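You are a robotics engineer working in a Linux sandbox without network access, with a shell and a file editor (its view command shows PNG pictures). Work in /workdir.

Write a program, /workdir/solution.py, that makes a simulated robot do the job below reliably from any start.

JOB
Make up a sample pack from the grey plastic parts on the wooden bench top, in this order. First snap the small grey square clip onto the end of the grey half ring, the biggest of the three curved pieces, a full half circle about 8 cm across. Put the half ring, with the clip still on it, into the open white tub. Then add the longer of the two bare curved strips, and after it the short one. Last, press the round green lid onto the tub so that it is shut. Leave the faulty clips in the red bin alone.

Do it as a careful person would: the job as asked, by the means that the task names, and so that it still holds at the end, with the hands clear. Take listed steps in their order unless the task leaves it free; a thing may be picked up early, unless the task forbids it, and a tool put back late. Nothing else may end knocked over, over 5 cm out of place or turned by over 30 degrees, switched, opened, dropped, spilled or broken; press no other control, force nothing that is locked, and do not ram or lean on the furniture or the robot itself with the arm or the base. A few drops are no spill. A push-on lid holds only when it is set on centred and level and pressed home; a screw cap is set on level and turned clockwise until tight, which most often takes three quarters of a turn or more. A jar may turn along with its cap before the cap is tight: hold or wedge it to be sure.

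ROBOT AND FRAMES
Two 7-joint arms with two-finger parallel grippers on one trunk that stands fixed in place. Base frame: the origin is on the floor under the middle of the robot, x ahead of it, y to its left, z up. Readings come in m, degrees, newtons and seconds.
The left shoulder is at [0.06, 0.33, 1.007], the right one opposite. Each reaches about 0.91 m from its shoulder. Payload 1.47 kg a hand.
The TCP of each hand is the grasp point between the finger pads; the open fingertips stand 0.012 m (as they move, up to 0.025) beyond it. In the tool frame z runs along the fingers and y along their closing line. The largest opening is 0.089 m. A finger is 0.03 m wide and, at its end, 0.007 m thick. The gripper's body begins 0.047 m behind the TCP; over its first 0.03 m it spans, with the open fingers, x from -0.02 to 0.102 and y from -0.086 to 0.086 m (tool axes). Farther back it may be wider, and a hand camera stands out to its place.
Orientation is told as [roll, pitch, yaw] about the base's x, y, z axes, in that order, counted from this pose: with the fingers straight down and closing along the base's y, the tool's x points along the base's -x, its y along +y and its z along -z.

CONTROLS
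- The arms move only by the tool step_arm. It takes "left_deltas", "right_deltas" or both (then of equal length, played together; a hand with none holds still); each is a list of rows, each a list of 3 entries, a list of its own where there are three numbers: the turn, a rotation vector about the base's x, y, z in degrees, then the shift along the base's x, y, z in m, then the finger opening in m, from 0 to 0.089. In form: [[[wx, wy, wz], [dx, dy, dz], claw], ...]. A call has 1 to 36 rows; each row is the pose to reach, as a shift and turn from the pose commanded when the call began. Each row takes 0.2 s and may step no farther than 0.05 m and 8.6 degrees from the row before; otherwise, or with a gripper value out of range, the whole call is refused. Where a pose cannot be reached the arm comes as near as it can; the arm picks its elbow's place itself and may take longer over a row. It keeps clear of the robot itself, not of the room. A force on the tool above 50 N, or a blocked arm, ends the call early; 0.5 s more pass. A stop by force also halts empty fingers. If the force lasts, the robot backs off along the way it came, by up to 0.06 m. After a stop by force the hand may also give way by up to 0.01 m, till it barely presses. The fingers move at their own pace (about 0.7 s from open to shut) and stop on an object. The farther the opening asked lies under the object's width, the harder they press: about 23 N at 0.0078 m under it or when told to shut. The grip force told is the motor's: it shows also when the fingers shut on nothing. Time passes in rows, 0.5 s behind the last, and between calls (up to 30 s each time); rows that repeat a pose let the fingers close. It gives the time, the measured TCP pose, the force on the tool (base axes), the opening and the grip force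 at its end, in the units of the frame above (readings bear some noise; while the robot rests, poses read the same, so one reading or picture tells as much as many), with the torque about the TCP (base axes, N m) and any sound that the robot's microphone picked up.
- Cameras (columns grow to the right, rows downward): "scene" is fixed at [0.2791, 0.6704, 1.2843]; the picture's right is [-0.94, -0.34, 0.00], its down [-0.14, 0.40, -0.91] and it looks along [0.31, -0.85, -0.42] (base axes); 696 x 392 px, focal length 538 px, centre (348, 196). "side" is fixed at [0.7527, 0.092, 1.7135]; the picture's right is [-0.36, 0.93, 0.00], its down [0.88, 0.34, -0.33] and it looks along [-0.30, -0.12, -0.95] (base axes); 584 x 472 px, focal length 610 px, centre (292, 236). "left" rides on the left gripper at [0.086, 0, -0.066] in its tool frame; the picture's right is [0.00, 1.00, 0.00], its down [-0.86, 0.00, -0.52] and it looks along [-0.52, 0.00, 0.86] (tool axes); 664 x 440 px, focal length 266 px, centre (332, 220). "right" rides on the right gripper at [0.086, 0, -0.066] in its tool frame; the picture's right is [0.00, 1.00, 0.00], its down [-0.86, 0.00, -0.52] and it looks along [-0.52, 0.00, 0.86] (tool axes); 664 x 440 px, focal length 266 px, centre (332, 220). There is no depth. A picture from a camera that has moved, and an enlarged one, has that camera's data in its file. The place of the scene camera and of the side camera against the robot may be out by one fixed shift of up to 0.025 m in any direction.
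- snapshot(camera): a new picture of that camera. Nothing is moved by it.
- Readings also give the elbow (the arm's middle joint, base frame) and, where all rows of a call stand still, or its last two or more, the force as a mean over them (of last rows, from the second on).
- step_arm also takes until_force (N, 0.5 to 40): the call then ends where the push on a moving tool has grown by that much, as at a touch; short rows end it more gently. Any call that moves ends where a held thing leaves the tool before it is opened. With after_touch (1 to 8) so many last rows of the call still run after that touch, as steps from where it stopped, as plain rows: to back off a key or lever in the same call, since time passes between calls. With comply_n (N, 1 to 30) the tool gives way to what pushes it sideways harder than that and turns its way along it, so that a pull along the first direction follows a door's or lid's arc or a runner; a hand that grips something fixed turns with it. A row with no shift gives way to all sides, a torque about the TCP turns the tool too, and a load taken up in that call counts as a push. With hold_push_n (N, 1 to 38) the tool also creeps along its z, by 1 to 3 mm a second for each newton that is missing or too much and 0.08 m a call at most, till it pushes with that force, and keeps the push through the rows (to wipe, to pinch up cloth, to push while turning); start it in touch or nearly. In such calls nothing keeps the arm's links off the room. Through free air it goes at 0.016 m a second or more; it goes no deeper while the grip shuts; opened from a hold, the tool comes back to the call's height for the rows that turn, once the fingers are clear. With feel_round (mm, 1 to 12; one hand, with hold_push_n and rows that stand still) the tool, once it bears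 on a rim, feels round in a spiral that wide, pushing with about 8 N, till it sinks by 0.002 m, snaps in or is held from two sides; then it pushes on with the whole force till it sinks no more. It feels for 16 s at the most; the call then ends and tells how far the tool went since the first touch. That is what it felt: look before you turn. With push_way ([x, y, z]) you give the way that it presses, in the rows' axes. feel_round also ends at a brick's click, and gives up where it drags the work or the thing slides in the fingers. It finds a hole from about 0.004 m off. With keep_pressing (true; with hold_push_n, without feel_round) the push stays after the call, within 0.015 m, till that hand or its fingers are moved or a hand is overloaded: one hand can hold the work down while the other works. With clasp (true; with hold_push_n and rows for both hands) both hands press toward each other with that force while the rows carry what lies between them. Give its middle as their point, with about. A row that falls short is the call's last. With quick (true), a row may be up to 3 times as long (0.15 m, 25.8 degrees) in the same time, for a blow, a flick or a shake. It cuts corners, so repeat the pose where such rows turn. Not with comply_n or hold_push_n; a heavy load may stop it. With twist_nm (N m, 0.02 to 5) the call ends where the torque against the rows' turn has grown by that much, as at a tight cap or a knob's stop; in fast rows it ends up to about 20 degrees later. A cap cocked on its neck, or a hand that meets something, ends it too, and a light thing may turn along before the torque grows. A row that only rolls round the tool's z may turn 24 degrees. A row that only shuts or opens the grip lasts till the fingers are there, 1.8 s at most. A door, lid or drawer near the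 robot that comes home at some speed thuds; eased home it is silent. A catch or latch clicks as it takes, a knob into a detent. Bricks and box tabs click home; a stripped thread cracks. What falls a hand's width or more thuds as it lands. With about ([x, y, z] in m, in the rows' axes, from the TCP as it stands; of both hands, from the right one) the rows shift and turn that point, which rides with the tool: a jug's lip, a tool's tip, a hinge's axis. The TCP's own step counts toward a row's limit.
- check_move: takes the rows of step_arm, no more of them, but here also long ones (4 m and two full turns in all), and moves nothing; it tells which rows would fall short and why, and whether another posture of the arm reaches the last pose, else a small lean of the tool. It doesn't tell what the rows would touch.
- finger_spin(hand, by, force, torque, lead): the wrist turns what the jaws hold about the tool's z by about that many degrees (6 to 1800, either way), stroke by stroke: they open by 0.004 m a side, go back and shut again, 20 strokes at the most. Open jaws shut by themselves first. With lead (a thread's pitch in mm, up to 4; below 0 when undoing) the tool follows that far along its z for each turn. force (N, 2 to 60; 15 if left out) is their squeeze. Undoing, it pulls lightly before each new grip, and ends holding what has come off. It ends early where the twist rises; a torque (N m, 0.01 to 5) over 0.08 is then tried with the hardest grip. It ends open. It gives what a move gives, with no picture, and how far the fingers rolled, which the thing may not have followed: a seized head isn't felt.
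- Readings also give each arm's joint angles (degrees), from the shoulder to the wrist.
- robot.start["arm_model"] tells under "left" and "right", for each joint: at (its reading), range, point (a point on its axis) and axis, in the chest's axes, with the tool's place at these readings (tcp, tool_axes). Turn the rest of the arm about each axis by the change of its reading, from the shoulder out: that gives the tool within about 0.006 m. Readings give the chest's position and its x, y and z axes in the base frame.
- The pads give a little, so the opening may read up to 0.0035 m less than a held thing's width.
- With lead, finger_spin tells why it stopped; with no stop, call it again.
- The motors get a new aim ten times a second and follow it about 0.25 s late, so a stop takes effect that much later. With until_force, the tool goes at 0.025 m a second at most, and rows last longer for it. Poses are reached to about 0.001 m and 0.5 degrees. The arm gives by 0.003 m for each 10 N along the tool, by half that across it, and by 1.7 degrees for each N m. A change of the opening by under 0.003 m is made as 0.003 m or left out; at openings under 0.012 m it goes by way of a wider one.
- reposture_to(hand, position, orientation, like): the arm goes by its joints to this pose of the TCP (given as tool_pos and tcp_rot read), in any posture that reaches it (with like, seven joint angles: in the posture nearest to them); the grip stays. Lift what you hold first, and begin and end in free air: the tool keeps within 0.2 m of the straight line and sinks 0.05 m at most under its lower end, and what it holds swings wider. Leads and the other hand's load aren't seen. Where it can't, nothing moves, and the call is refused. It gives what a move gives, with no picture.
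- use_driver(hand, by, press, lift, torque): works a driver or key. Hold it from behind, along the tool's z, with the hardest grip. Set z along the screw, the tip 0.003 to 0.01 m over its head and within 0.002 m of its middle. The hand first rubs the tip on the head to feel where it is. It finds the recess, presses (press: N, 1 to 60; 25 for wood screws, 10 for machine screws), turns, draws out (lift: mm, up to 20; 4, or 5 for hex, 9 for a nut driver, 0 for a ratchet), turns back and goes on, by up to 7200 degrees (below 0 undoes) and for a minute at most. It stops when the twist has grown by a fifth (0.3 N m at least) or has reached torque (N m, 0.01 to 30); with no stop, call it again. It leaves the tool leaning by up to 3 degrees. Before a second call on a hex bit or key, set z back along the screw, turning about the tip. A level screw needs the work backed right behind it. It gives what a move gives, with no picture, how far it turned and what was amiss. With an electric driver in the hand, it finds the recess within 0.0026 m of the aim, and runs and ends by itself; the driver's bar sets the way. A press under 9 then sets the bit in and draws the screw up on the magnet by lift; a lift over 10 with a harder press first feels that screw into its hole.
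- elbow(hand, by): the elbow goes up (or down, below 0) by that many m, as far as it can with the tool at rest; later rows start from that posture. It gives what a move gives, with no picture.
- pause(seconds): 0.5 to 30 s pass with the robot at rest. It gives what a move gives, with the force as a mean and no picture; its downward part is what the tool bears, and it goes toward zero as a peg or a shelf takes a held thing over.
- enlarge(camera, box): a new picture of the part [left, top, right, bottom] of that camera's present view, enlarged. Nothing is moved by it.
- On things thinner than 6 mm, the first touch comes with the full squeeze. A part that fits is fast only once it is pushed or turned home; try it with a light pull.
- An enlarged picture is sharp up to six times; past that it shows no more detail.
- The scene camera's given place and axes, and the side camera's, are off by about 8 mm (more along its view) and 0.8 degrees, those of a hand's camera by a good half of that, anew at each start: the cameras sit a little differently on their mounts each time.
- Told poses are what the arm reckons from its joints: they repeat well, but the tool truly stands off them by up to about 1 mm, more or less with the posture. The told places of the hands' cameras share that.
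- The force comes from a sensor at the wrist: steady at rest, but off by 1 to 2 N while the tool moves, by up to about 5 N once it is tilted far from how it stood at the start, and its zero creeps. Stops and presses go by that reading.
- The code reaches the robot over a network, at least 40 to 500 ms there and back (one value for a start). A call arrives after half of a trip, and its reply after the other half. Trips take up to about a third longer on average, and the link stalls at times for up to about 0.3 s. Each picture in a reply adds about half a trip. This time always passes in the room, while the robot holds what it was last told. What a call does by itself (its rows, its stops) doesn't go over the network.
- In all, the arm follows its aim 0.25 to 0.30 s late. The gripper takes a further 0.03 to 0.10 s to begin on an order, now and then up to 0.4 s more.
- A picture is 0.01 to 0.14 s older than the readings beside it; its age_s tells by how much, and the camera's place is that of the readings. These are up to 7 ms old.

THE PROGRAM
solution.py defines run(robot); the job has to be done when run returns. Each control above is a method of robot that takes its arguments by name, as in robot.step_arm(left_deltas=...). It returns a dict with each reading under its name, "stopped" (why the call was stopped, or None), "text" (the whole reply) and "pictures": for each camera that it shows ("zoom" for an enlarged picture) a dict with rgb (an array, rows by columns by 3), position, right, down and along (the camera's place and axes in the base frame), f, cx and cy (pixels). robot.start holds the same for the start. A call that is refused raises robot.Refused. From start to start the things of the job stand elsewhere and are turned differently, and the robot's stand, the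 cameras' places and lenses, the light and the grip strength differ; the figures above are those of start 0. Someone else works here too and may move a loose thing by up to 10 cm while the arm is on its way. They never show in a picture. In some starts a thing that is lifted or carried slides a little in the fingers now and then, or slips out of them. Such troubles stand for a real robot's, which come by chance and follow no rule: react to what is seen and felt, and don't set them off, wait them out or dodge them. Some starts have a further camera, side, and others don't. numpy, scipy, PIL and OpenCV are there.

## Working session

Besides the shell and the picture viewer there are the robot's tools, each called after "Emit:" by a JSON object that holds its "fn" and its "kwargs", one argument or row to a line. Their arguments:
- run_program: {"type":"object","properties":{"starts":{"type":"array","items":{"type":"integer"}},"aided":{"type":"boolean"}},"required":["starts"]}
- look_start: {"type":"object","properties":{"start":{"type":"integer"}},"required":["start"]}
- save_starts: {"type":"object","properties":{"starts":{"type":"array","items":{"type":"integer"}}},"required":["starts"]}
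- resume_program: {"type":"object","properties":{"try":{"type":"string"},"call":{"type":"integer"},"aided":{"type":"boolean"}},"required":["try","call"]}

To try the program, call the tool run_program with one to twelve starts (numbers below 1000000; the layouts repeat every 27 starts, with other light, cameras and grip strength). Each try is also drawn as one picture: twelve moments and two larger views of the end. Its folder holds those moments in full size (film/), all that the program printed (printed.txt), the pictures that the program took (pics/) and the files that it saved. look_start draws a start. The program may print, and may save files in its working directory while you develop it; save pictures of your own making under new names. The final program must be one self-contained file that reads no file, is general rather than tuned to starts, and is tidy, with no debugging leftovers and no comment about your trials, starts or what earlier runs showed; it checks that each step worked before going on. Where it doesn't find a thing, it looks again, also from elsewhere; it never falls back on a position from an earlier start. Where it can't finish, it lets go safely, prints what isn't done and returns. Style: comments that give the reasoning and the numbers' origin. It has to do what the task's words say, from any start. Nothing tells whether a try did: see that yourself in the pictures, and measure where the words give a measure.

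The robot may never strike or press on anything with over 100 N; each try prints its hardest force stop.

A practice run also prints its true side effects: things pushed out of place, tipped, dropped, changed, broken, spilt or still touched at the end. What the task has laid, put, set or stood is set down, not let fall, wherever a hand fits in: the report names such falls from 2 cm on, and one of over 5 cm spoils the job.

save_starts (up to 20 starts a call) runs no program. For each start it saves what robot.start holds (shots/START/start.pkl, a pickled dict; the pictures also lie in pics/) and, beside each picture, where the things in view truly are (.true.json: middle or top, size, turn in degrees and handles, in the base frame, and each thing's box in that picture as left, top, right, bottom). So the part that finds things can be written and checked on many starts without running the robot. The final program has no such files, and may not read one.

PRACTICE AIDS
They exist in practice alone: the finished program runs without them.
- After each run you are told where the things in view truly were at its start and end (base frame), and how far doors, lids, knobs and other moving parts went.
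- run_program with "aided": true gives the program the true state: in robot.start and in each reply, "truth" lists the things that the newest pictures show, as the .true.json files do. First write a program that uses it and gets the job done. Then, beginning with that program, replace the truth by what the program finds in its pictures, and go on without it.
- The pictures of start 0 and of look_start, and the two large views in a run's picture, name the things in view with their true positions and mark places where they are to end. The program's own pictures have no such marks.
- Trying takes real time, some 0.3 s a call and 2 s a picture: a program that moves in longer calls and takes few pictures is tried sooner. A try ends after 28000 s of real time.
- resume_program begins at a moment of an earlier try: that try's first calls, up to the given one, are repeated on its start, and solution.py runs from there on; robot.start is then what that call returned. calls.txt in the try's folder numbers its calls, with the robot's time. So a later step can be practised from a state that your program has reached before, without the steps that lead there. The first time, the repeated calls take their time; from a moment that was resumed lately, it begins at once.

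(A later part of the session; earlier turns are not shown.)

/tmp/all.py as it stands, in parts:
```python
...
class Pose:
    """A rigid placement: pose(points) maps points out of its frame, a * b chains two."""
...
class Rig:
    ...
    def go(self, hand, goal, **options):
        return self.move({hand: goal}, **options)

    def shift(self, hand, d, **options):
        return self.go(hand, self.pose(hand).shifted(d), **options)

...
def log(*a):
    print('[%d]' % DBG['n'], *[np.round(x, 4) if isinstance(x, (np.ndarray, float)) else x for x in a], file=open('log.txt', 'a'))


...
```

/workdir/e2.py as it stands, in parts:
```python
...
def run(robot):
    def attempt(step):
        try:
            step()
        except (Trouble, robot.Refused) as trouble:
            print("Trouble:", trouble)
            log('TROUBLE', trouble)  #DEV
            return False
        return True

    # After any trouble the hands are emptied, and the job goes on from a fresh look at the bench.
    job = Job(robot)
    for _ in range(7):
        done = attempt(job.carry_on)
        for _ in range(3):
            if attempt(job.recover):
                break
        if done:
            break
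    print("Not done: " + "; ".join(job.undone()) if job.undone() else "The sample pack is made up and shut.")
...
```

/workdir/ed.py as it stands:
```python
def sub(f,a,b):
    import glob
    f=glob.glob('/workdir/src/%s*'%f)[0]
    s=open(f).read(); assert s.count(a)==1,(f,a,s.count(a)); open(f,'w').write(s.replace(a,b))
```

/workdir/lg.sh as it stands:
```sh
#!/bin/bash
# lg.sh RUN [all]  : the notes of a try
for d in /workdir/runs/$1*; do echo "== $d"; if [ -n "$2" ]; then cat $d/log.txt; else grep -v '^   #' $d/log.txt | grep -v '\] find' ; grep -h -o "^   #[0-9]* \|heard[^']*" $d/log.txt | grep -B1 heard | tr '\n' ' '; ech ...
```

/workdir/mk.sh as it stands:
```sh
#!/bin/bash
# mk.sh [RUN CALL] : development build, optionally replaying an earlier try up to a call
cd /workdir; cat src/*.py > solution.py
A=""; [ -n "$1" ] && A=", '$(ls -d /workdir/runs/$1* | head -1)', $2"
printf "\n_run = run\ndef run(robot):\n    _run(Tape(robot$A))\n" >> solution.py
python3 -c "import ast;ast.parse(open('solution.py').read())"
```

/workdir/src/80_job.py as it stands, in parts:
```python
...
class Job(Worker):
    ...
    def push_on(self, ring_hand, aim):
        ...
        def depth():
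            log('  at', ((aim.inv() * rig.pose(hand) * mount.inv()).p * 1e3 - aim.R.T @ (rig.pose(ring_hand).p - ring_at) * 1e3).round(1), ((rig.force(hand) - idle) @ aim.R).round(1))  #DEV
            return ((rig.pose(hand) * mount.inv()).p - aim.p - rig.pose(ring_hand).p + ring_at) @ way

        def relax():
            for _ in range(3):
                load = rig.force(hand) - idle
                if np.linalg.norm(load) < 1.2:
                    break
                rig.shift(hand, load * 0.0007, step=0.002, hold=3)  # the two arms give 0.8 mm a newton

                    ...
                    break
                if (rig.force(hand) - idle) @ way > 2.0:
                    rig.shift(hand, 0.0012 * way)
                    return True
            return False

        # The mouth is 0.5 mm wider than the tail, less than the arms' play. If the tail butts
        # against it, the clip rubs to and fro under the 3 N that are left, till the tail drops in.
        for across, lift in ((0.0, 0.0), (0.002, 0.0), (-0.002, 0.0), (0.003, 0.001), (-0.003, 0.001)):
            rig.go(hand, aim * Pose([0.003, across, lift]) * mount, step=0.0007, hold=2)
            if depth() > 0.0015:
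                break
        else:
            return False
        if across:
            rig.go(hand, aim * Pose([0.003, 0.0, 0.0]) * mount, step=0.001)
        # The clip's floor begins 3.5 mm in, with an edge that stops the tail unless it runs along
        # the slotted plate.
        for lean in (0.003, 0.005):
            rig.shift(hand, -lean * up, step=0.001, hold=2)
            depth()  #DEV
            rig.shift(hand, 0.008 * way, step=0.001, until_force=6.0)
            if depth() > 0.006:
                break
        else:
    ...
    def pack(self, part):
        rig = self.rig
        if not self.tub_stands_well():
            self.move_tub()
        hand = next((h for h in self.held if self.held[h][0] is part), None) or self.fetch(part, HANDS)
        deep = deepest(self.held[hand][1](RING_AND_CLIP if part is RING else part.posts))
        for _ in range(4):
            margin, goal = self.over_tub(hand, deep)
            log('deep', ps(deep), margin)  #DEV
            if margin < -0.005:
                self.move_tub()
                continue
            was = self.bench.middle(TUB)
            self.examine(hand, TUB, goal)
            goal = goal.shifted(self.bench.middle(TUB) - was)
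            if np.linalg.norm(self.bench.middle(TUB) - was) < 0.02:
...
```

Emit:
{"fn": "run_program", "kwargs": {
  "starts": [108,109,110,111,112,113]
}}

```text
start 108: the program ran to its end; ended at 370 s after 216 calls; force stops 0; side effects: none; picture: runs/024_start108/film.png
truly, at the start (base frame, m): half ring middle [0.662, 0.145, 0.824], turned -103.0 degrees; packing tub middle [0.648, 0.041, 0.858], turned -76.0 degrees; long curved strip middle [0.647, 0.215, 0.824], turned -168.0 degrees; short curved strip middle [0.556, 0.021, 0.824], turned -154.0 degrees; rubber stamp middle [0.518, 0.34, 0.859], turned -85.0 degrees; tub lid middle [0.54, -0.22, 0.824], turned 180.0 degrees
truly, at the end (base frame, m): half ring middle [0.572, 0.085, 0.829], turned -72.0 degrees; packing tub middle [0.578, 0.078, 0.858], turned -71.0 degrees; long curved strip middle [0.573, 0.072, 0.828], turned -151.0 degrees; rubber stamp middle [0.518, 0.34, 0.859], turned -85.0 degrees; ink pad middle [0.548, 0.46, 0.828], turned -90.0 degrees; gauge block middle [0.548, -0.37, 0.83], turned -90.0 degrees; red peak marker middle [0.601, -0.502, 0.839], slid to 0.0 (shut 0.0, open 0.025); pull tester fork middle [0.597, -0.52, 0.839], slid to -0.0 (shut 0.0, open 0.025); tub lid middle [0.578, 0.078, 0.894], turned -175.0 degrees
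truly, parts that move: desk lamp switch slides from 0 (shut) to 2 (open) mm: -0 at the start, -0 to -0 on the way, -0 at the end; pull tester fork slides from 0 (shut) to 25 (open) mm: -0 at the start, -0 to -0 on the way, -0 at the end; bottom third parts cabinet drawer slides from 0 (shut) to 125 (open) mm: 0 at the start, 0 to 0 on the way, 0 at the end; bottom second parts cabinet drawer slides from 0 (shut) to 125 (open) mm: 0 at the start, 0 to 0 on the way, 0 at the end; bottom right parts cabinet drawer slides from 0 (shut) to 125 (open) mm: 0 at the start, 0 to 0 on the way, 0 at the end; third third parts cabinet drawer slides from 0 (shut) to 125 (open) mm: 0 at the start, 0 to 0 on the way, 0 at the end; red peak marker slides from 0 (shut) to 25 (open) mm: 0 at the start, 0 to 0 on the way, 0 at the end; bottom left parts cabinet drawer slides from 0 (shut) to 125 (open) mm: 0 at the start, 0 to 0 on the way, 0 at the end
The sample pack is made up and shut.

start 109: the program ran to its end; ended at 458 s after 240 calls; force stops 0; side effects: none; picture: runs/024_start109/film.png
truly, at the start (base frame, m): half ring middle [0.662, 0.145, 0.824], turned -103.0 degrees; packing tub middle [0.842, -0.281, 0.858], turned -58.0 degrees; long curved strip middle [0.647, 0.215, 0.824], turned -168.0 degrees; short curved strip middle [0.556, 0.021, 0.824], turned -154.0 degrees; ink pad middle [0.548, 0.46, 0.828], turned -90.0 degrees; tub lid middle [0.54, -0.22, 0.824], turned 180.0 degrees; rubber stamp middle [0.518, 0.34, 0.859], turned -85.0 degrees; gauge block middle [0.548, -0.37, 0.83], turned -90.0 degrees; grey clip middle [0.63, -0.047, 0.822], turned 180.0 degrees
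truly, at the end (base frame, m): half ring middle [0.835, -0.278, 0.829], turned -37.0 degrees; packing tub middle [0.84, -0.28, 0.858], turned -69.0 degrees; long curved strip middle [0.844, -0.291, 0.828], turned 135.0 degrees; short curved strip middle [0.85, -0.293, 0.83], turned -116.0 degrees; rubber stamp middle [0.518, 0.34, 0.859], turned -85.0 degrees; ink pad middle [0.548, 0.46, 0.828], turned -90.0 degrees; gauge block middle [0.548, -0.37, 0.83], turned -90.0 degrees; red peak marker middle [0.601, -0.502, 0.839], slid to 0.0 (shut 0.0, open 0.025); pull tester fork middle [0.597, -0.52, 0.839], slid to -0.0 (shut 0.0, open 0.025)
truly, parts that move: desk lamp switch slides from 0 (shut) to 2 (open) mm: -0 at the start, -0 to -0 on the way, -0 at the end; bottom left parts cabinet drawer slides from 0 (shut) to 125 (open) mm: 0 at the start, 0 to 0 on the way, 0 at the end; pull tester fork slides from 0 (shut) to 25 (open) mm: -0 at the start, -0 to -0 on the way, -0 at the end; bottom third parts cabinet drawer slides from 0 (shut) to 125 (open) mm: 0 at the start, 0 to 0 on the way, 0 at the end; bottom right parts cabinet drawer slides from 0 (shut) to 125 (open) mm: 0 at the start, 0 to 0 on the way, 0 at the end; bottom second parts cabinet drawer slides from 0 (shut) to 125 (open) mm: 0 at the start, 0 to 0 on the way, 0 at the end; third third parts cabinet drawer slides from 0 (shut) to 125 (open) mm: 0 at the start, 0 to 0 on the way, 0 at the end; red peak marker slides from 0 (shut) to 25 (open) mm: 0 at the start, 0 to 0 on the way, 0 at the end
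The sample pack is made up and shut.

start 110: the program ran to its end; ended at 414 s after 211 calls; force stops 0; side effects: none; picture: runs/024_start110/film.png
truly, at the start (base frame, m): half ring middle [0.712, 0.145, 0.824], turned -103.0 degrees; packing tub middle [0.922, -0.203, 0.858], turned -137.0 degrees; long curved strip middle [0.697, 0.215, 0.824], turned -168.0 degrees; short curved strip middle [0.606, 0.021, 0.824], turned -154.0 degrees; ink pad middle [0.598, 0.46, 0.828], turned -90.0 degrees; tub lid middle [0.59, -0.22, 0.824], turned 180.0 degrees; gauge block middle [0.598, -0.37, 0.83], turned -90.0 degrees; rubber stamp middle [0.568, 0.34, 0.859], turned -85.0 degrees
truly, at the end (base frame, m): half ring middle [0.916, -0.208, 0.829], turned 12.0 degrees; packing tub middle [0.92, -0.203, 0.858], turned -135.0 degrees; long curved strip middle [0.916, -0.199, 0.839], turned -47.0 degrees; short curved strip middle [0.922, -0.206, 0.83], turned -43.0 degrees; rubber stamp middle [0.568, 0.34, 0.859], turned -85.0 degrees; ink pad middle [0.598, 0.46, 0.828], turned -90.0 degrees; gauge block middle [0.598, -0.37, 0.83], turned -90.0 degrees; red peak marker middle [0.651, -0.502, 0.839], slid to 0.0 (shut 0.0, open 0.025); pull tester fork middle [0.647, -0.52, 0.839], slid to -0.0 (shut 0.0, open 0.025)
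truly, parts that move: desk lamp switch slides from 0 (shut) to 2 (open) mm: -0 at the start, -0 to -0 on the way, -0 at the end; pull tester fork slides from 0 (shut) to 25 (open) mm: -0 at the start, -0 to -0 on the way, -0 at the end; red peak marker slides from 0 (shut) to 25 (open) mm: 0 at the start, 0 to 0 on the way, 0 at the end; bottom third parts cabinet drawer slides from 0 (shut) to 125 (open) mm: 0 at the start, 0 to 0 on the way, 0 at the end; bottom second parts cabinet drawer slides from 0 (shut) to 125 (open) mm: 0 at the start, 0 to 0 on the way, 0 at the end; bottom right parts cabinet drawer slides from 0 (shut) to 125 (open) mm: 0 at the start, 0 to 0 on the way, 0 at the end; desk fan speed dial turns from 0 (shut) to 120 (open) degrees: 0 at the start, 0 to 0 on the way, 0 at the end; third right parts cabinet drawer slides from 0 (shut) to 125 (open) mm: 0 at the start, 0 to 0 on the way, 0 at the end
The sample pack is made up and shut.

start 111: the program ran to its end; ended at 433 s after 228 calls; force stops 0; side effects: none; picture: runs/024_start111/film.png
truly, at the start (base frame, m): half ring middle [0.662, 0.195, 0.824], turned -103.0 degrees; packing tub middle [0.788, -0.302, 0.858], turned -86.0 degrees; long curved strip middle [0.647, 0.265, 0.824], turned -168.0 degrees; short curved strip middle [0.556, 0.071, 0.824], turned -154.0 degrees; tub lid middle [0.54, -0.17, 0.824], turned 180.0 degrees; gauge block middle [0.548, -0.32, 0.83], turned -90.0 degrees
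truly, at the end (base frame, m): half ring middle [0.78, -0.302, 0.829], turned -21.0 degrees; packing tub middle [0.786, -0.3, 0.858], turned -81.0 degrees; long curved strip middle [0.789, -0.305, 0.828], turned 141.0 degrees; short curved strip middle [0.785, -0.311, 0.828], turned 101.0 degrees; rubber stamp middle [0.518, 0.39, 0.859], turned -85.0 degrees; ink pad middle [0.548, 0.51, 0.828], turned -90.0 degrees; gauge block middle [0.548, -0.32, 0.83], turned -90.0 degrees; red peak marker middle [0.601, -0.452, 0.839], slid to 0.0 (shut 0.0, open 0.025); pull tester fork middle [0.598, -0.47, 0.839], slid to -0.0 (shut 0.0, open 0.025); tub lid middle [0.786, -0.3, 0.894], turned -174.0 degrees
truly, parts that move: red peak marker slides from 0 (shut) to 25 (open) mm: 0 at the start, 0 to 0 on the way, 0 at the end; pull tester fork slides from 0 (shut) to 25 (open) mm: -0 at the start, -0 to -0 on the way, -0 at the end; bottom left parts cabinet drawer slides from 0 (shut) to 125 (open) mm: 0 at the start, 0 to 0 on the way, 0 at the end; bottom second parts cabinet drawer slides from 0 (shut) to 125 (open) mm: 0 at the start, 0 to 0 on the way, 0 at the end; bottom third parts cabinet drawer slides from 0 (shut) to 125 (open) mm: 0 at the start, 0 to 0 on the way, 0 at the end; bottom right parts cabinet drawer slides from 0 (shut) to 125 (open) mm: 0 at the start, 0 to 0 on the way, 0 at the end; third third parts cabinet drawer slides from 0 (shut) to 125 (open) mm: 0 at the start, 0 to 0 on the way, 0 at the end; desk lamp switch slides from 0 (shut) to 2 (open) mm: -0 at the start, -0 to -0 on the way, -0 at the end
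The sample pack is made up and shut.

start 112: the program ran to its end; ended at 433 s after 217 calls; force stops 0; side effects: none; picture: runs/024_start112/film.png
truly, at the start (base frame, m): half ring middle [0.662, 0.195, 0.824], turned -103.0 degrees; packing tub middle [0.822, -0.248, 0.858], turned -24.0 degrees; long curved strip middle [0.647, 0.265, 0.824], turned -168.0 degrees; short curved strip middle [0.556, 0.071, 0.824], turned -154.0 degrees; ink pad middle [0.548, 0.51, 0.828], turned -90.0 degrees; tub lid middle [0.54, -0.17, 0.824], turned 180.0 degrees; rubber stamp middle [0.518, 0.39, 0.859], turned -85.0 degrees; gauge block middle [0.548, -0.32, 0.83], turned -90.0 degrees; grey clip middle [0.63, 0.003, 0.822], turned 180.0 degrees
truly, at the end (base frame, m): half ring middle [0.816, -0.245, 0.829], turned -56.0 degrees; packing tub middle [0.82, -0.247, 0.858], turned -21.0 degrees; long curved strip middle [0.816, -0.255, 0.833], turned -156.0 degrees; short curved strip middle [0.827, -0.256, 0.826], turned 93.0 degrees; rubber stamp middle [0.518, 0.39, 0.859], turned -85.0 degrees; ink pad middle [0.548, 0.51, 0.828], turned -90.0 degrees; gauge block middle [0.548, -0.32, 0.83], turned -90.0 degrees; red peak marker middle [0.601, -0.452, 0.839], slid to 0.0 (shut 0.0, open 0.025); pull tester fork middle [0.598, -0.47, 0.839], slid to -0.0 (shut 0.0, open 0.025); right packing bench drawer middle [0.669, -0.348, 0.682], slid to 0.0 (shut 0.0, open 0.365)
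truly, parts that move: red peak marker slides from 0 (shut) to 25 (open) mm: 0 at the start, 0 to 0 on the way, 0 at the end; pull tester fork slides from 0 (shut) to 25 (open) mm: -0 at the start, -0 to -0 on the way, -0 at the end; left packing bench drawer slides from 0 (shut) to 365 (open) mm: 0 at the start, 0 to 0 on the way, 0 at the end; bottom left parts cabinet drawer slides from 0 (shut) to 125 (open) mm: 0 at the start, 0 to 0 on the way, 0 at the end; bottom second parts cabinet drawer slides from 0 (shut) to 125 (open) mm: 0 at the start, 0 to 0 on the way, 0 at the end; right packing bench drawer slides from 0 (shut) to 365 (open) mm: 0 at the start, 0 to 0 on the way, 0 at the end; bottom third parts cabinet drawer slides from 0 (shut) to 125 (open) mm: 0 at the start, 0 to 0 on the way, 0 at the end; bottom right parts cabinet drawer slides from 0 (shut) to 125 (open) mm: 0 at the start, 0 to 0 on the way, 0 at the end
The sample pack is made up and shut.

start 113: the program ran to its end; ended at 383 s after 210 calls; force stops 0; side effects: none; picture: runs/024_start113/film.png
truly, at the start (base frame, m): half ring middle [0.662, 0.145, 0.824], turned -103.0 degrees; packing tub middle [0.74, -0.383, 0.858], turned -120.0 degrees; long curved strip middle [0.647, 0.215, 0.824], turned -168.0 degrees; short curved strip middle [0.556, 0.021, 0.824], turned -154.0 degrees; tub lid middle [0.54, -0.22, 0.824], turned -180.0 degrees; gauge block middle [0.548, -0.37, 0.83], turned -90.0 degrees; rubber stamp middle [0.518, 0.34, 0.859], turned -85.0 degrees; grey clip middle [0.63, -0.047, 0.822], turned 180.0 degrees; red peak marker middle [0.601, -0.501, 0.839], slid to 0.0 (shut 0.0, open 0.025); pull tester fork middle [0.598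, -0.52, 0.839], slid to -0.0 (shut 0.0, open 0.025)
truly, at the end (base frame, m): half ring middle [0.732, -0.381, 0.829], turned -32.0 degrees; packing tub middle [0.739, -0.381, 0.858], turned -115.0 degrees; long curved strip middle [0.737, -0.388, 0.828], turned 123.0 degrees; short curved strip middle [0.736, -0.387, 0.828], turned 85.0 degrees; rubber stamp middle [0.518, 0.34, 0.859], turned -85.0 degrees; ink pad middle [0.548, 0.46, 0.828], turned -90.0 degrees; gauge block middle [0.548, -0.37, 0.83], turned -90.0 degrees; red peak marker middle [0.601, -0.501, 0.839], slid to 0.0 (shut 0.0, open 0.025); pull tester fork middle [0.598, -0.52, 0.839], slid to -0.0 (shut 0.0, open 0.025); tub lid middle [0.739, -0.381, 0.894], turned -175.0 degrees; grey clip middle [0.757, -0.41, 0.832], turned -39.0 degrees
truly, parts that move: red peak marker slides from 0 (shut) to 25 (open) mm: 0 at the start, 0 to 0 on the way, 0 at the end; pull tester fork slides from 0 (shut) to 25 (open) mm: -0 at the start, -0 to -0 on the way, -0 at the end; desk lamp switch slides from 0 (shut) to 2 (open) mm: -0 at the start, -0 to -0 on the way, -0 at the end; bottom left parts cabinet drawer slides from 0 (shut) to 125 (open) mm: 0 at the start, 0 to 0 on the way, 0 at the end; bottom third parts cabinet drawer slides from 0 (shut) to 125 (open) mm: 0 at the start, 0 to 0 on the way, 0 at the end; bottom right parts cabinet drawer slides from 0 (shut) to 125 (open) mm: 0 at the start, 0 to 0 on the way, 0 at the end; bottom second parts cabinet drawer slides from 0 (shut) to 125 (open) mm: 0 at the start, 0 to 0 on the way, 0 at the end; third third parts cabinet drawer slides from 0 (shut) to 125 (open) mm: 0 at the start, 0 to 0 on the way, 0 at the end
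The sample pack is made up and shut.
```

```bash
cd /workdir; ./lg.sh 024 | grep -v -E 'clip [01]\.|deep|calib|touch|short by|twins' | cut -c1-150
```

```text
== /workdir/runs/024_start108
[43] spot -0.0031 [0.518  0.135  0.8192] 0.017772099 0.008000001
[43] carry left 0.02 [0.5491 0.1061 0.8192] 0.015
[93] junction 0.0174 [580.0, 0.0, 904.2] [-43.9, 11.8, -28.4]
[97] in hand half ring 0.9318 [-1.4, -0.1, -0.4] [-0.6, -1.1, -0.9]
[107] tail 0.7333 [1.5, -0.6, 0.7] [-0.1, 1.4, 0.1]
[112]   at [ 2.8 -0.1 -0.1] [-0.2  0.1  0.1]
[113]   at [ 2.7 -0.2 -1.5] [-0.1  0.3  0.8]
[114]   at [10.  -0.3 -1.7] [-1.4  0.6  2.2]
[116]   at [11.3  0.  -0.8] [-8.   0.9 -2.1]
[120]   at [12.1  0.  -1.3] [-1.4 -0.2  0.7]
[121]   at [12.3 -0.1 -1.3] [ 1.6 -0.3  0.7]
[122]   at [12.2 -0.1 -1.4] [ 2.6 -0.1  0.5]
[171] clasp 0.017772099 [('[517.4, -159.0, 845.6] [165.6, 29.2, 3.1]', array([-0.34202014,  0.93969262,  0.        ])), ('[562.0, -281.6, 845.6] [-165
[185] lid in hands 0.7944 0.1198 [-0.6, 1.2, -1.0] [0.1, -0.4, 0.0]
[189] lid in hands 0.963 0.1194 [-0.4, -0.2, -1.0] [0.2, -0.1, 0.0]
[189] lid off 0.7867 [ -0.2911   1.9213 -90.3383] [-0.2338  0.5067  0.0597]
[201] press [ 0.001  -0.      0.0005] [0.6 0.  0.3]
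[204] slide covered tub left 0.0048125014 [0.5148 0.1368 0.8191] [0.5803 0.0772 0.8193]
   #117  heard: snap --    #203  heard: snap 
The sample pack is made up and shut.
== /workdir/runs/024_start109
[67] junction 0.0174 [580.0, 0.0, 903.9] [-43.9, 11.8, -28.4]
[71] in hand half ring 0.9773 [-0.6, 0.1, -1.3] [-1.3, 0.0, 0.2]
[81] tail 0.8214 [0.1, -0.8, 2.7] [-0.2, -0.7, 0.2]
[84]   at [ 0.1 -0.1  0.4] [-2.7 -0.  -0.5]
[85]   at [-0.2 -0.   0.2] [-4.4 -0.5 -0.5]
[86]   at [-0.  -0.1  0.1] [-5.4  1.1 -0. ]
[87]   at [0.1 0.2 0.8] [-6.7 -0.1 -1. ]
[88]   at [-0.2 -0.4  1.1] [-7.3  2.  -1.1]
[92] in hand half ring 0.9773 [-0.1, 0.1, -0.2] [0.4, -0.0, 0.0]
[101] tail 0.75 [0.4, -0.2, 2.5] [0.3, -0.5, 0.1]
[107]   at [ 0.1  0.3 -0.7] [-2.9  0.  -0.4]
[108]   at [ 5.4  0.4 -0.4] [ 0.5 -0.9  0.6]
[110]   at [ 2.8  0.3 -0.7] [-0.6 -0.1  3.1]
[111]   at [ 9.4  0.2 -0.6] [-2.1 -0.2  3.7]
[113]   at [11.5  0.  -0.4] [-8.2  1.  -0.4]
[114]   at [11.5  0.1  0.1] [-11.1   0.9  -1. ]
[118]   at [12.5  0.3 -0.3] [-2.3 -1.  -0. ]
[119]   at [12.4  0.3 -0.3] [-0.7 -1.7 -0.8]
[120]   at [12.3  0.3 -0. ] [ 1.6 -1.9 -0.6]
[121]   at [12.2  0.2 -0. ] [ 2.6 -1.9 -0.2]
[130] spot 0.0022 [ 0.623  -0.075   0.8189] 0.017772099 0.0073162913
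[130] carry right 0.0199 [ 0.7322 -0.1779  0.8189] 0.015
[192] clasp 0.017772099 [('[516.7, -158.9, 845.3] [165.6, 29.2, 3.1]', array([-0.34202014,  0.93969262,  0.        ])), ('[561.3, -281.5, 845.3] [-165
[206] lid in hands 0.7767 0.1192 [-1.2, -0.0, -2.7] [-1.2, -0.3, 0.0]
[210] lid in hands 0.8039 0.1188 [-1.4, 0.6, -3.1] [-1.2, -0.0, -0.0]
[210] lid off 0.8507 [ -0.6236  -0.6741 -87.5341] [ 0.4674 -0.3217  0.0035]
[222] press [ 0.0007 -0.0002  0.0013] [-0.3 -0.2  0.8]
[226] slide covered tub right 0.0073162913 [ 0.6204 -0.0715  0.8188] [ 0.8413 -0.2807  0.8189]
   #115  heard: snap --    #225  heard: snap 
The sample pack is made up and shut.
== /workdir/runs/024_start110
[71] junction 0.0174 [640.0, 0.0, 904.4] [-43.9, 11.8, -28.4]
[75] in hand half ring 0.9773 [-0.5, -0.1, -1.0] [-0.1, 0.6, -0.6]
[85] tail 0.8571 [-0.8, 0.5, 1.1] [0.2, -0.7, 0.2]
[90]   at [ 3.4  0.1 -0.6] [-0.2  0.3  0. ]
[91]   at [ 2.4  0.4 -1.6] [-0.4  0.4  2.8]
[92]   at [10.1  0.4 -1.7] [-1.7 -0.   3.5]
[97]   at [11.9  0.2 -1.3] [-1.1 -0.6 -1. ]
[98]   at [11.9  0.1 -1.3] [ 2.  -0.7 -0.1]
[107] spot -0.0093 [ 0.623  -0.096   0.8194] 0.0142 0.0025441907
[107] carry right -0.0028 [ 0.896  -0.201   0.8194] 0.015
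[164] clasp 0.0142 [('[539.8, -178.8, 845.8] [153.1, 71.4, 7.5]', array([-0.76604444,  0.64278761,  0.        ])), ('[639.7, -262.7, 845.8] [-153.1, -
[178] lid in hands 0.8636 0.1185 [0.5, 0.1, -0.6] [-0.5, -1.7, -0.0]
[182] lid in hands 0.9 0.1186 [0.4, -0.2, -1.1] [-1.2, -1.9, 0.0]
[182] lid off 0.9359 [ -1.0611   0.5129 -89.5717] [-0.3406 -0.3417  0.0639]
[194] press [-0.0003 -0.0007  0.0007] [-0.4  0.4  0.8]
[197] slide covered tub right 0.003134895 [ 0.6212 -0.0962  0.8193] [ 0.9218 -0.2037  0.8194]
   #94  heard: snap --    #196  heard: snap 
The sample pack is made up and shut.
== /workdir/runs/024_start111
[80] junction 0.0174 [580.0, 0.0, 904.0] [-43.9, 11.8, -28.4]
[84] in hand half ring 0.9773 [0.0, -0.2, -1.8] [-0.7, 0.7, 0.8]
[94] tail 0.8214 [1.0, 0.7, 0.4] [0.3, -0.7, 0.1]
[100]   at [-0.1  0.3  0.1] [-3.5  0.4 -0.4]
[101]   at [-0.1  0.5  0.6] [-5.   0.2 -0.6]
[102]   at [ 4.3 -0.9 -0.3] [-4.   1.5 -0.5]
[104]   at [ 5.9 -0.4 -1.9] [-0.3  1.4  2.1]
[105]   at [11.  -0.4 -1.6] [-2.3  2.2  2.1]
[107]   at [12.  -0.4 -1.1] [-7.9  2.4 -0.8]
[108]   at [12.2 -0.3 -1.1] [-11.1   2.6  -1.2]
[112]   at [12.6 -0.  -1.6] [-2.  -1.6 -0.2]
[113]   at [12.5 -0.1 -1.7] [ 0.4 -3.1 -0. ]
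[114]   at [12.1 -0.3 -1.6] [ 2.4 -3.8  0.2]
[123] spot 0.0025 [ 0.623 -0.075  0.819] 0.018 0.0073162913
[123] carry right 0.0199 [ 0.623 -0.075  0.819] 0.015
[179] clasp 0.018 [('[507.7, -114.6, 845.3] [162.6, 43.6, 4.6]', array([-0.5      ,  0.8660254,  0.       ])), ('[573.0, -227.6, 845.3] [-162.6, -43.6
[193] lid in hands 0.8829 0.1199 [-0.3, -0.5, -1.8] [-0.8, -0.7, 0.0]
[197] lid in hands 0.8559 0.1196 [-0.4, -0.6, -2.2] [-1.7, -0.5, 0.0]
[197] lid off 0.9067 [ -0.8706   0.5645 -89.0418] [-0.3021 -0.3496  0.0253]
[209] press [0.     0.0004 0.0001] [0. 0. 0.]
[213] slide covered tub right 0.0073162913 [ 0.6207 -0.0686  0.8189] [ 0.7877 -0.3031  0.8189]
   #109  heard: snap --    #212  heard: snap 
The sample pack is made up and shut.
== /workdir/runs/024_start112
[66] junction 0.0174 [580.0, 0.0, 904.2] [-43.9, 11.8, -28.4]
[70] in hand half ring 0.9318 [-1.2, 0.2, -1.0] [-1.7, -1.2, -1.3]
[80] tail 0.6607 [1.3, -0.7, 0.9] [0.1, 1.6, -0.0]
[86]   at [-0.5  0.7  0.5] [-3.7  0.5 -0.4]
[87]   at [-0.4  0.9  0.3] [-4.9 -0.1 -0.9]
[88]   at [-0.7  0.2  0.7] [-6.9  1.7 -0.7]
[89]   at [-0.4  0.2  0.6] [-7.5 -0.2 -1.3]
[90]   at [ 4.  -0.3  0.5] [-5.6  2.2 -0.8]
[92]   at [ 3.9 -0.3 -1.4] [-3.1  1.1  0.9]
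[93]   at [ 4.1 -0.2 -0.9] [-8.9  1.8 -0.7]
[94]   at [10.9 -0.4 -2.4] [-2.9  1.   3.5]
[95]   at [11.2 -0.2 -2.3] [-8.6  1.5  2.6]
[97]   at [11.1 -0.2 -2.4] [-8.5  1.6  1. ]
[101]   at [12.1 -0.5 -1.9] [-1.5  0.1  2.2]
[102]   at [12.1 -0.5 -2. ] [0.3 0.4 2.6]
[103]   at [12.3 -0.  -2.1] [1.2 0.2 3.4]
[104]   at [12.3 -0.1 -2.1] [2.4 0.1 2.8]
[113] spot 0.0028 [ 0.623  -0.054   0.8192] 0.018 0.0073162913
[113] carry right 0.0199 [ 0.7228 -0.1513  0.8192] 0.015
[169] clasp 0.018 [('[508.0, -114.2, 845.6] [162.6, 43.6, 4.6]', array([-0.5      ,  0.8660254,  0.       ])), ('[573.2, -227.2, 845.6] [-162.6, -43.6
[183] lid in hands 0.8636 0.1198 [-0.8, -0.5, -1.2] [-1.0, -0.9, 0.0]
[187] lid in hands 0.8727 0.1198 [-0.8, -0.4, -1.5] [-1.1, -0.1, 0.0]
[187] lid off 0.8354 [ -0.2422   2.1153 -90.0675] [0.1576 1.7219 0.0368]
[199] press [0.0006 0.     0.0011] [-0.2  0.2  1.7]
[203] slide covered tub right 0.0073162913 [ 0.6237 -0.0476  0.8191] [ 0.8226 -0.2485  0.8192]
   #98  heard: snap --    #202  heard: snap 
The sample pack is made up and shut.
== /workdir/runs/024_start113
[68] junction 0.0174 [580.0, 0.0, 904.3] [-43.9, 11.8, -28.4]
[72] in hand half ring 0.9773 [-0.8, -0.1, -1.4] [-0.5, 0.5, -0.6]
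[82] tail 0.7857 [1.0, 2.9, 2.5] [-0.1, -1.1, 0.1]
[88]   at [ 2.7 -0.1 -0.5] [-0.1 -0.   0.1]
[89]   at [ 3.1 -0.1 -1.1] [ 0.9 -0.   3.3]
[90]   at [ 9.5 -0.3 -1.5] [-1.5  0.6  3.1]
[92]   at [11.3 -0.1 -0.4] [-7.3  0.9 -1.2]
[96]   at [12.1 -0.1 -0.9] [-1.3 -0.6  0.7]
[97]   at [11.6  0.  -1.3] [ 1.7 -0.9  0.4]
[98]   at [11.7  0.1 -1.3] [ 2.7 -1.   0.5]
[107] spot 0.0007 [ 0.602  -0.096   0.8193] 0.0159 0.004316289
[107] carry right 0.0199 [ 0.728  -0.348   0.8193] 0.015
[163] clasp 0.0159 [('[507.4, -164.1, 845.8] [162.6, 43.6, 4.6]', array([-0.5      ,  0.8660254,  0.       ])), ('[572.7, -277.1, 845.8] [-162.6, -43.
[177] lid in hands 0.7407 0.1188 [1.3, -0.6, -2.4] [0.2, -1.4, -0.0]
[181] lid in hands 0.8519 0.1181 [0.3, 0.4, -3.1] [-1.3, -1.3, -0.0]
[181] lid off 0.8052 [ 8.86000e-02 -6.84300e-01 -8.88051e+01] [-0.0025 -0.3568  0.0527]
[193] press [0.0001 0.0007 0.0011] [0.2 0.1 0.8]
[196] slide covered tub right 0.004316289 [ 0.602  -0.0922  0.8192] [ 0.7397 -0.3829  0.8192]
   #93  heard: snap --    #195  heard: snap 
The sample pack is made up and shut.
```

View /workdir/runs/024_start108/film.png

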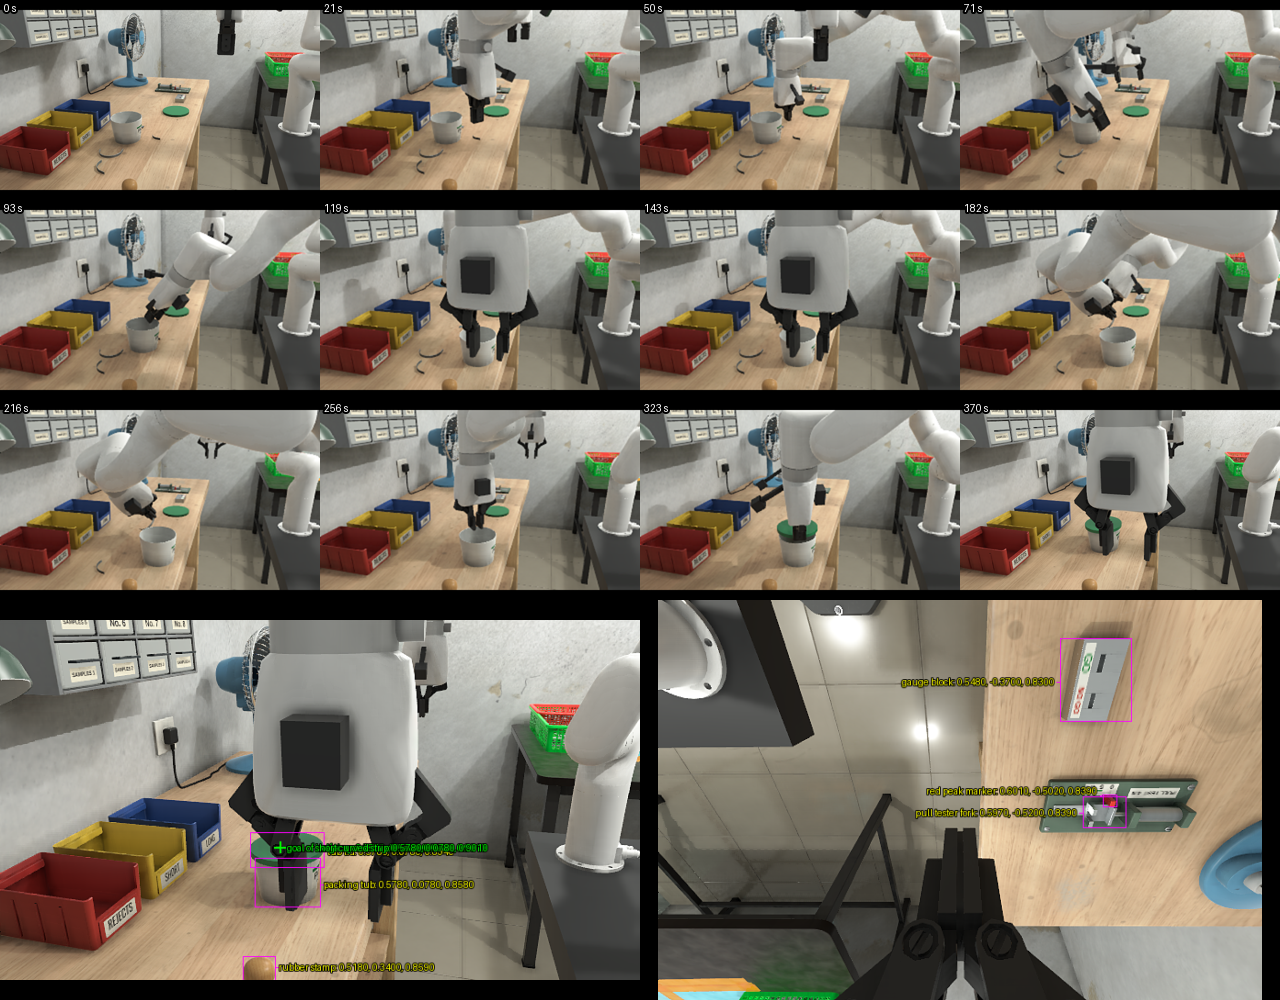

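```bash
cd /workdir && cat > e3.py <<'E'
from ed import sub
sub('80','''        for across, lift in ((0.0, 0.0), (0.002, 0.0), (-0.002, 0.0), (0.003, 0.001), (-0.003, 0.001)):
            rig.go(hand, aim * Pose([0.003, across, lift]) * mount, step=0.0007, hold=2)
            if depth() > 0.0015:
                break
        else:
            return False
        if across:
            rig.go(hand, aim * Pose([0.003, 0.0, 0.0]) * mount, step=0.001)
''','''        # The arms' give swallows the first 2 mm of each stroke.
        rig.go(hand, aim * Pose([0.003, 0.0, 0.0]) * mount, step=0.0007, hold=2)
        strokes = [(0.003, 0.0), (-0.006, 0.0), (0.007, 0.001), (-0.008, 0.0), (0.009, 0.001), (-0.010, 0.0)]
        while depth() < 0.0015:
            if not strokes:
                return False
            rig.shift(hand, aim.R[:, 1:] @ strokes.pop(0), step=0.0007, hold=2)
        relax()
''')
sub('10','''        for _ in range(4):
            if not self.go(hand, goal, hold=3''','''        for _ in range(3):
            if not self.go(hand, goal, hold=3''')
E
python3 e3.py && ./mk.sh && cat > sm.sh <<'E'
#!/bin/bash
# sm.sh RUN : short notes
for d in /workdir/runs/$1*; do echo "== ${d##*/} $(tail -1 $d/calls.txt)"; grep -E 'TROUBLE|REFUSED|bring_near|slide|lid off|tail' $d/log.txt | cut -c1-110 | sed 's/  */ /g' | tr '\n' ';'; echo; echo -n "  at:"; grep -o '  at \[[^]]*\]' $d/log.txt | awk '{gsub(/[][]/," "); printf " %s",$2}'; echo -n "  heard:"; grep -o "^   #[0-9]* \|heard[^']*" $d/log.txt | grep -B1 heard | grep -v '^--' | tr -d '\n' | sed 's/  */ /g;s/heard://g'; echo; grep -v 'Trouble:\|made up and shut' $d/printed.txt; done
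E
chmod +x sm.sh
```

```text
(no output)
```

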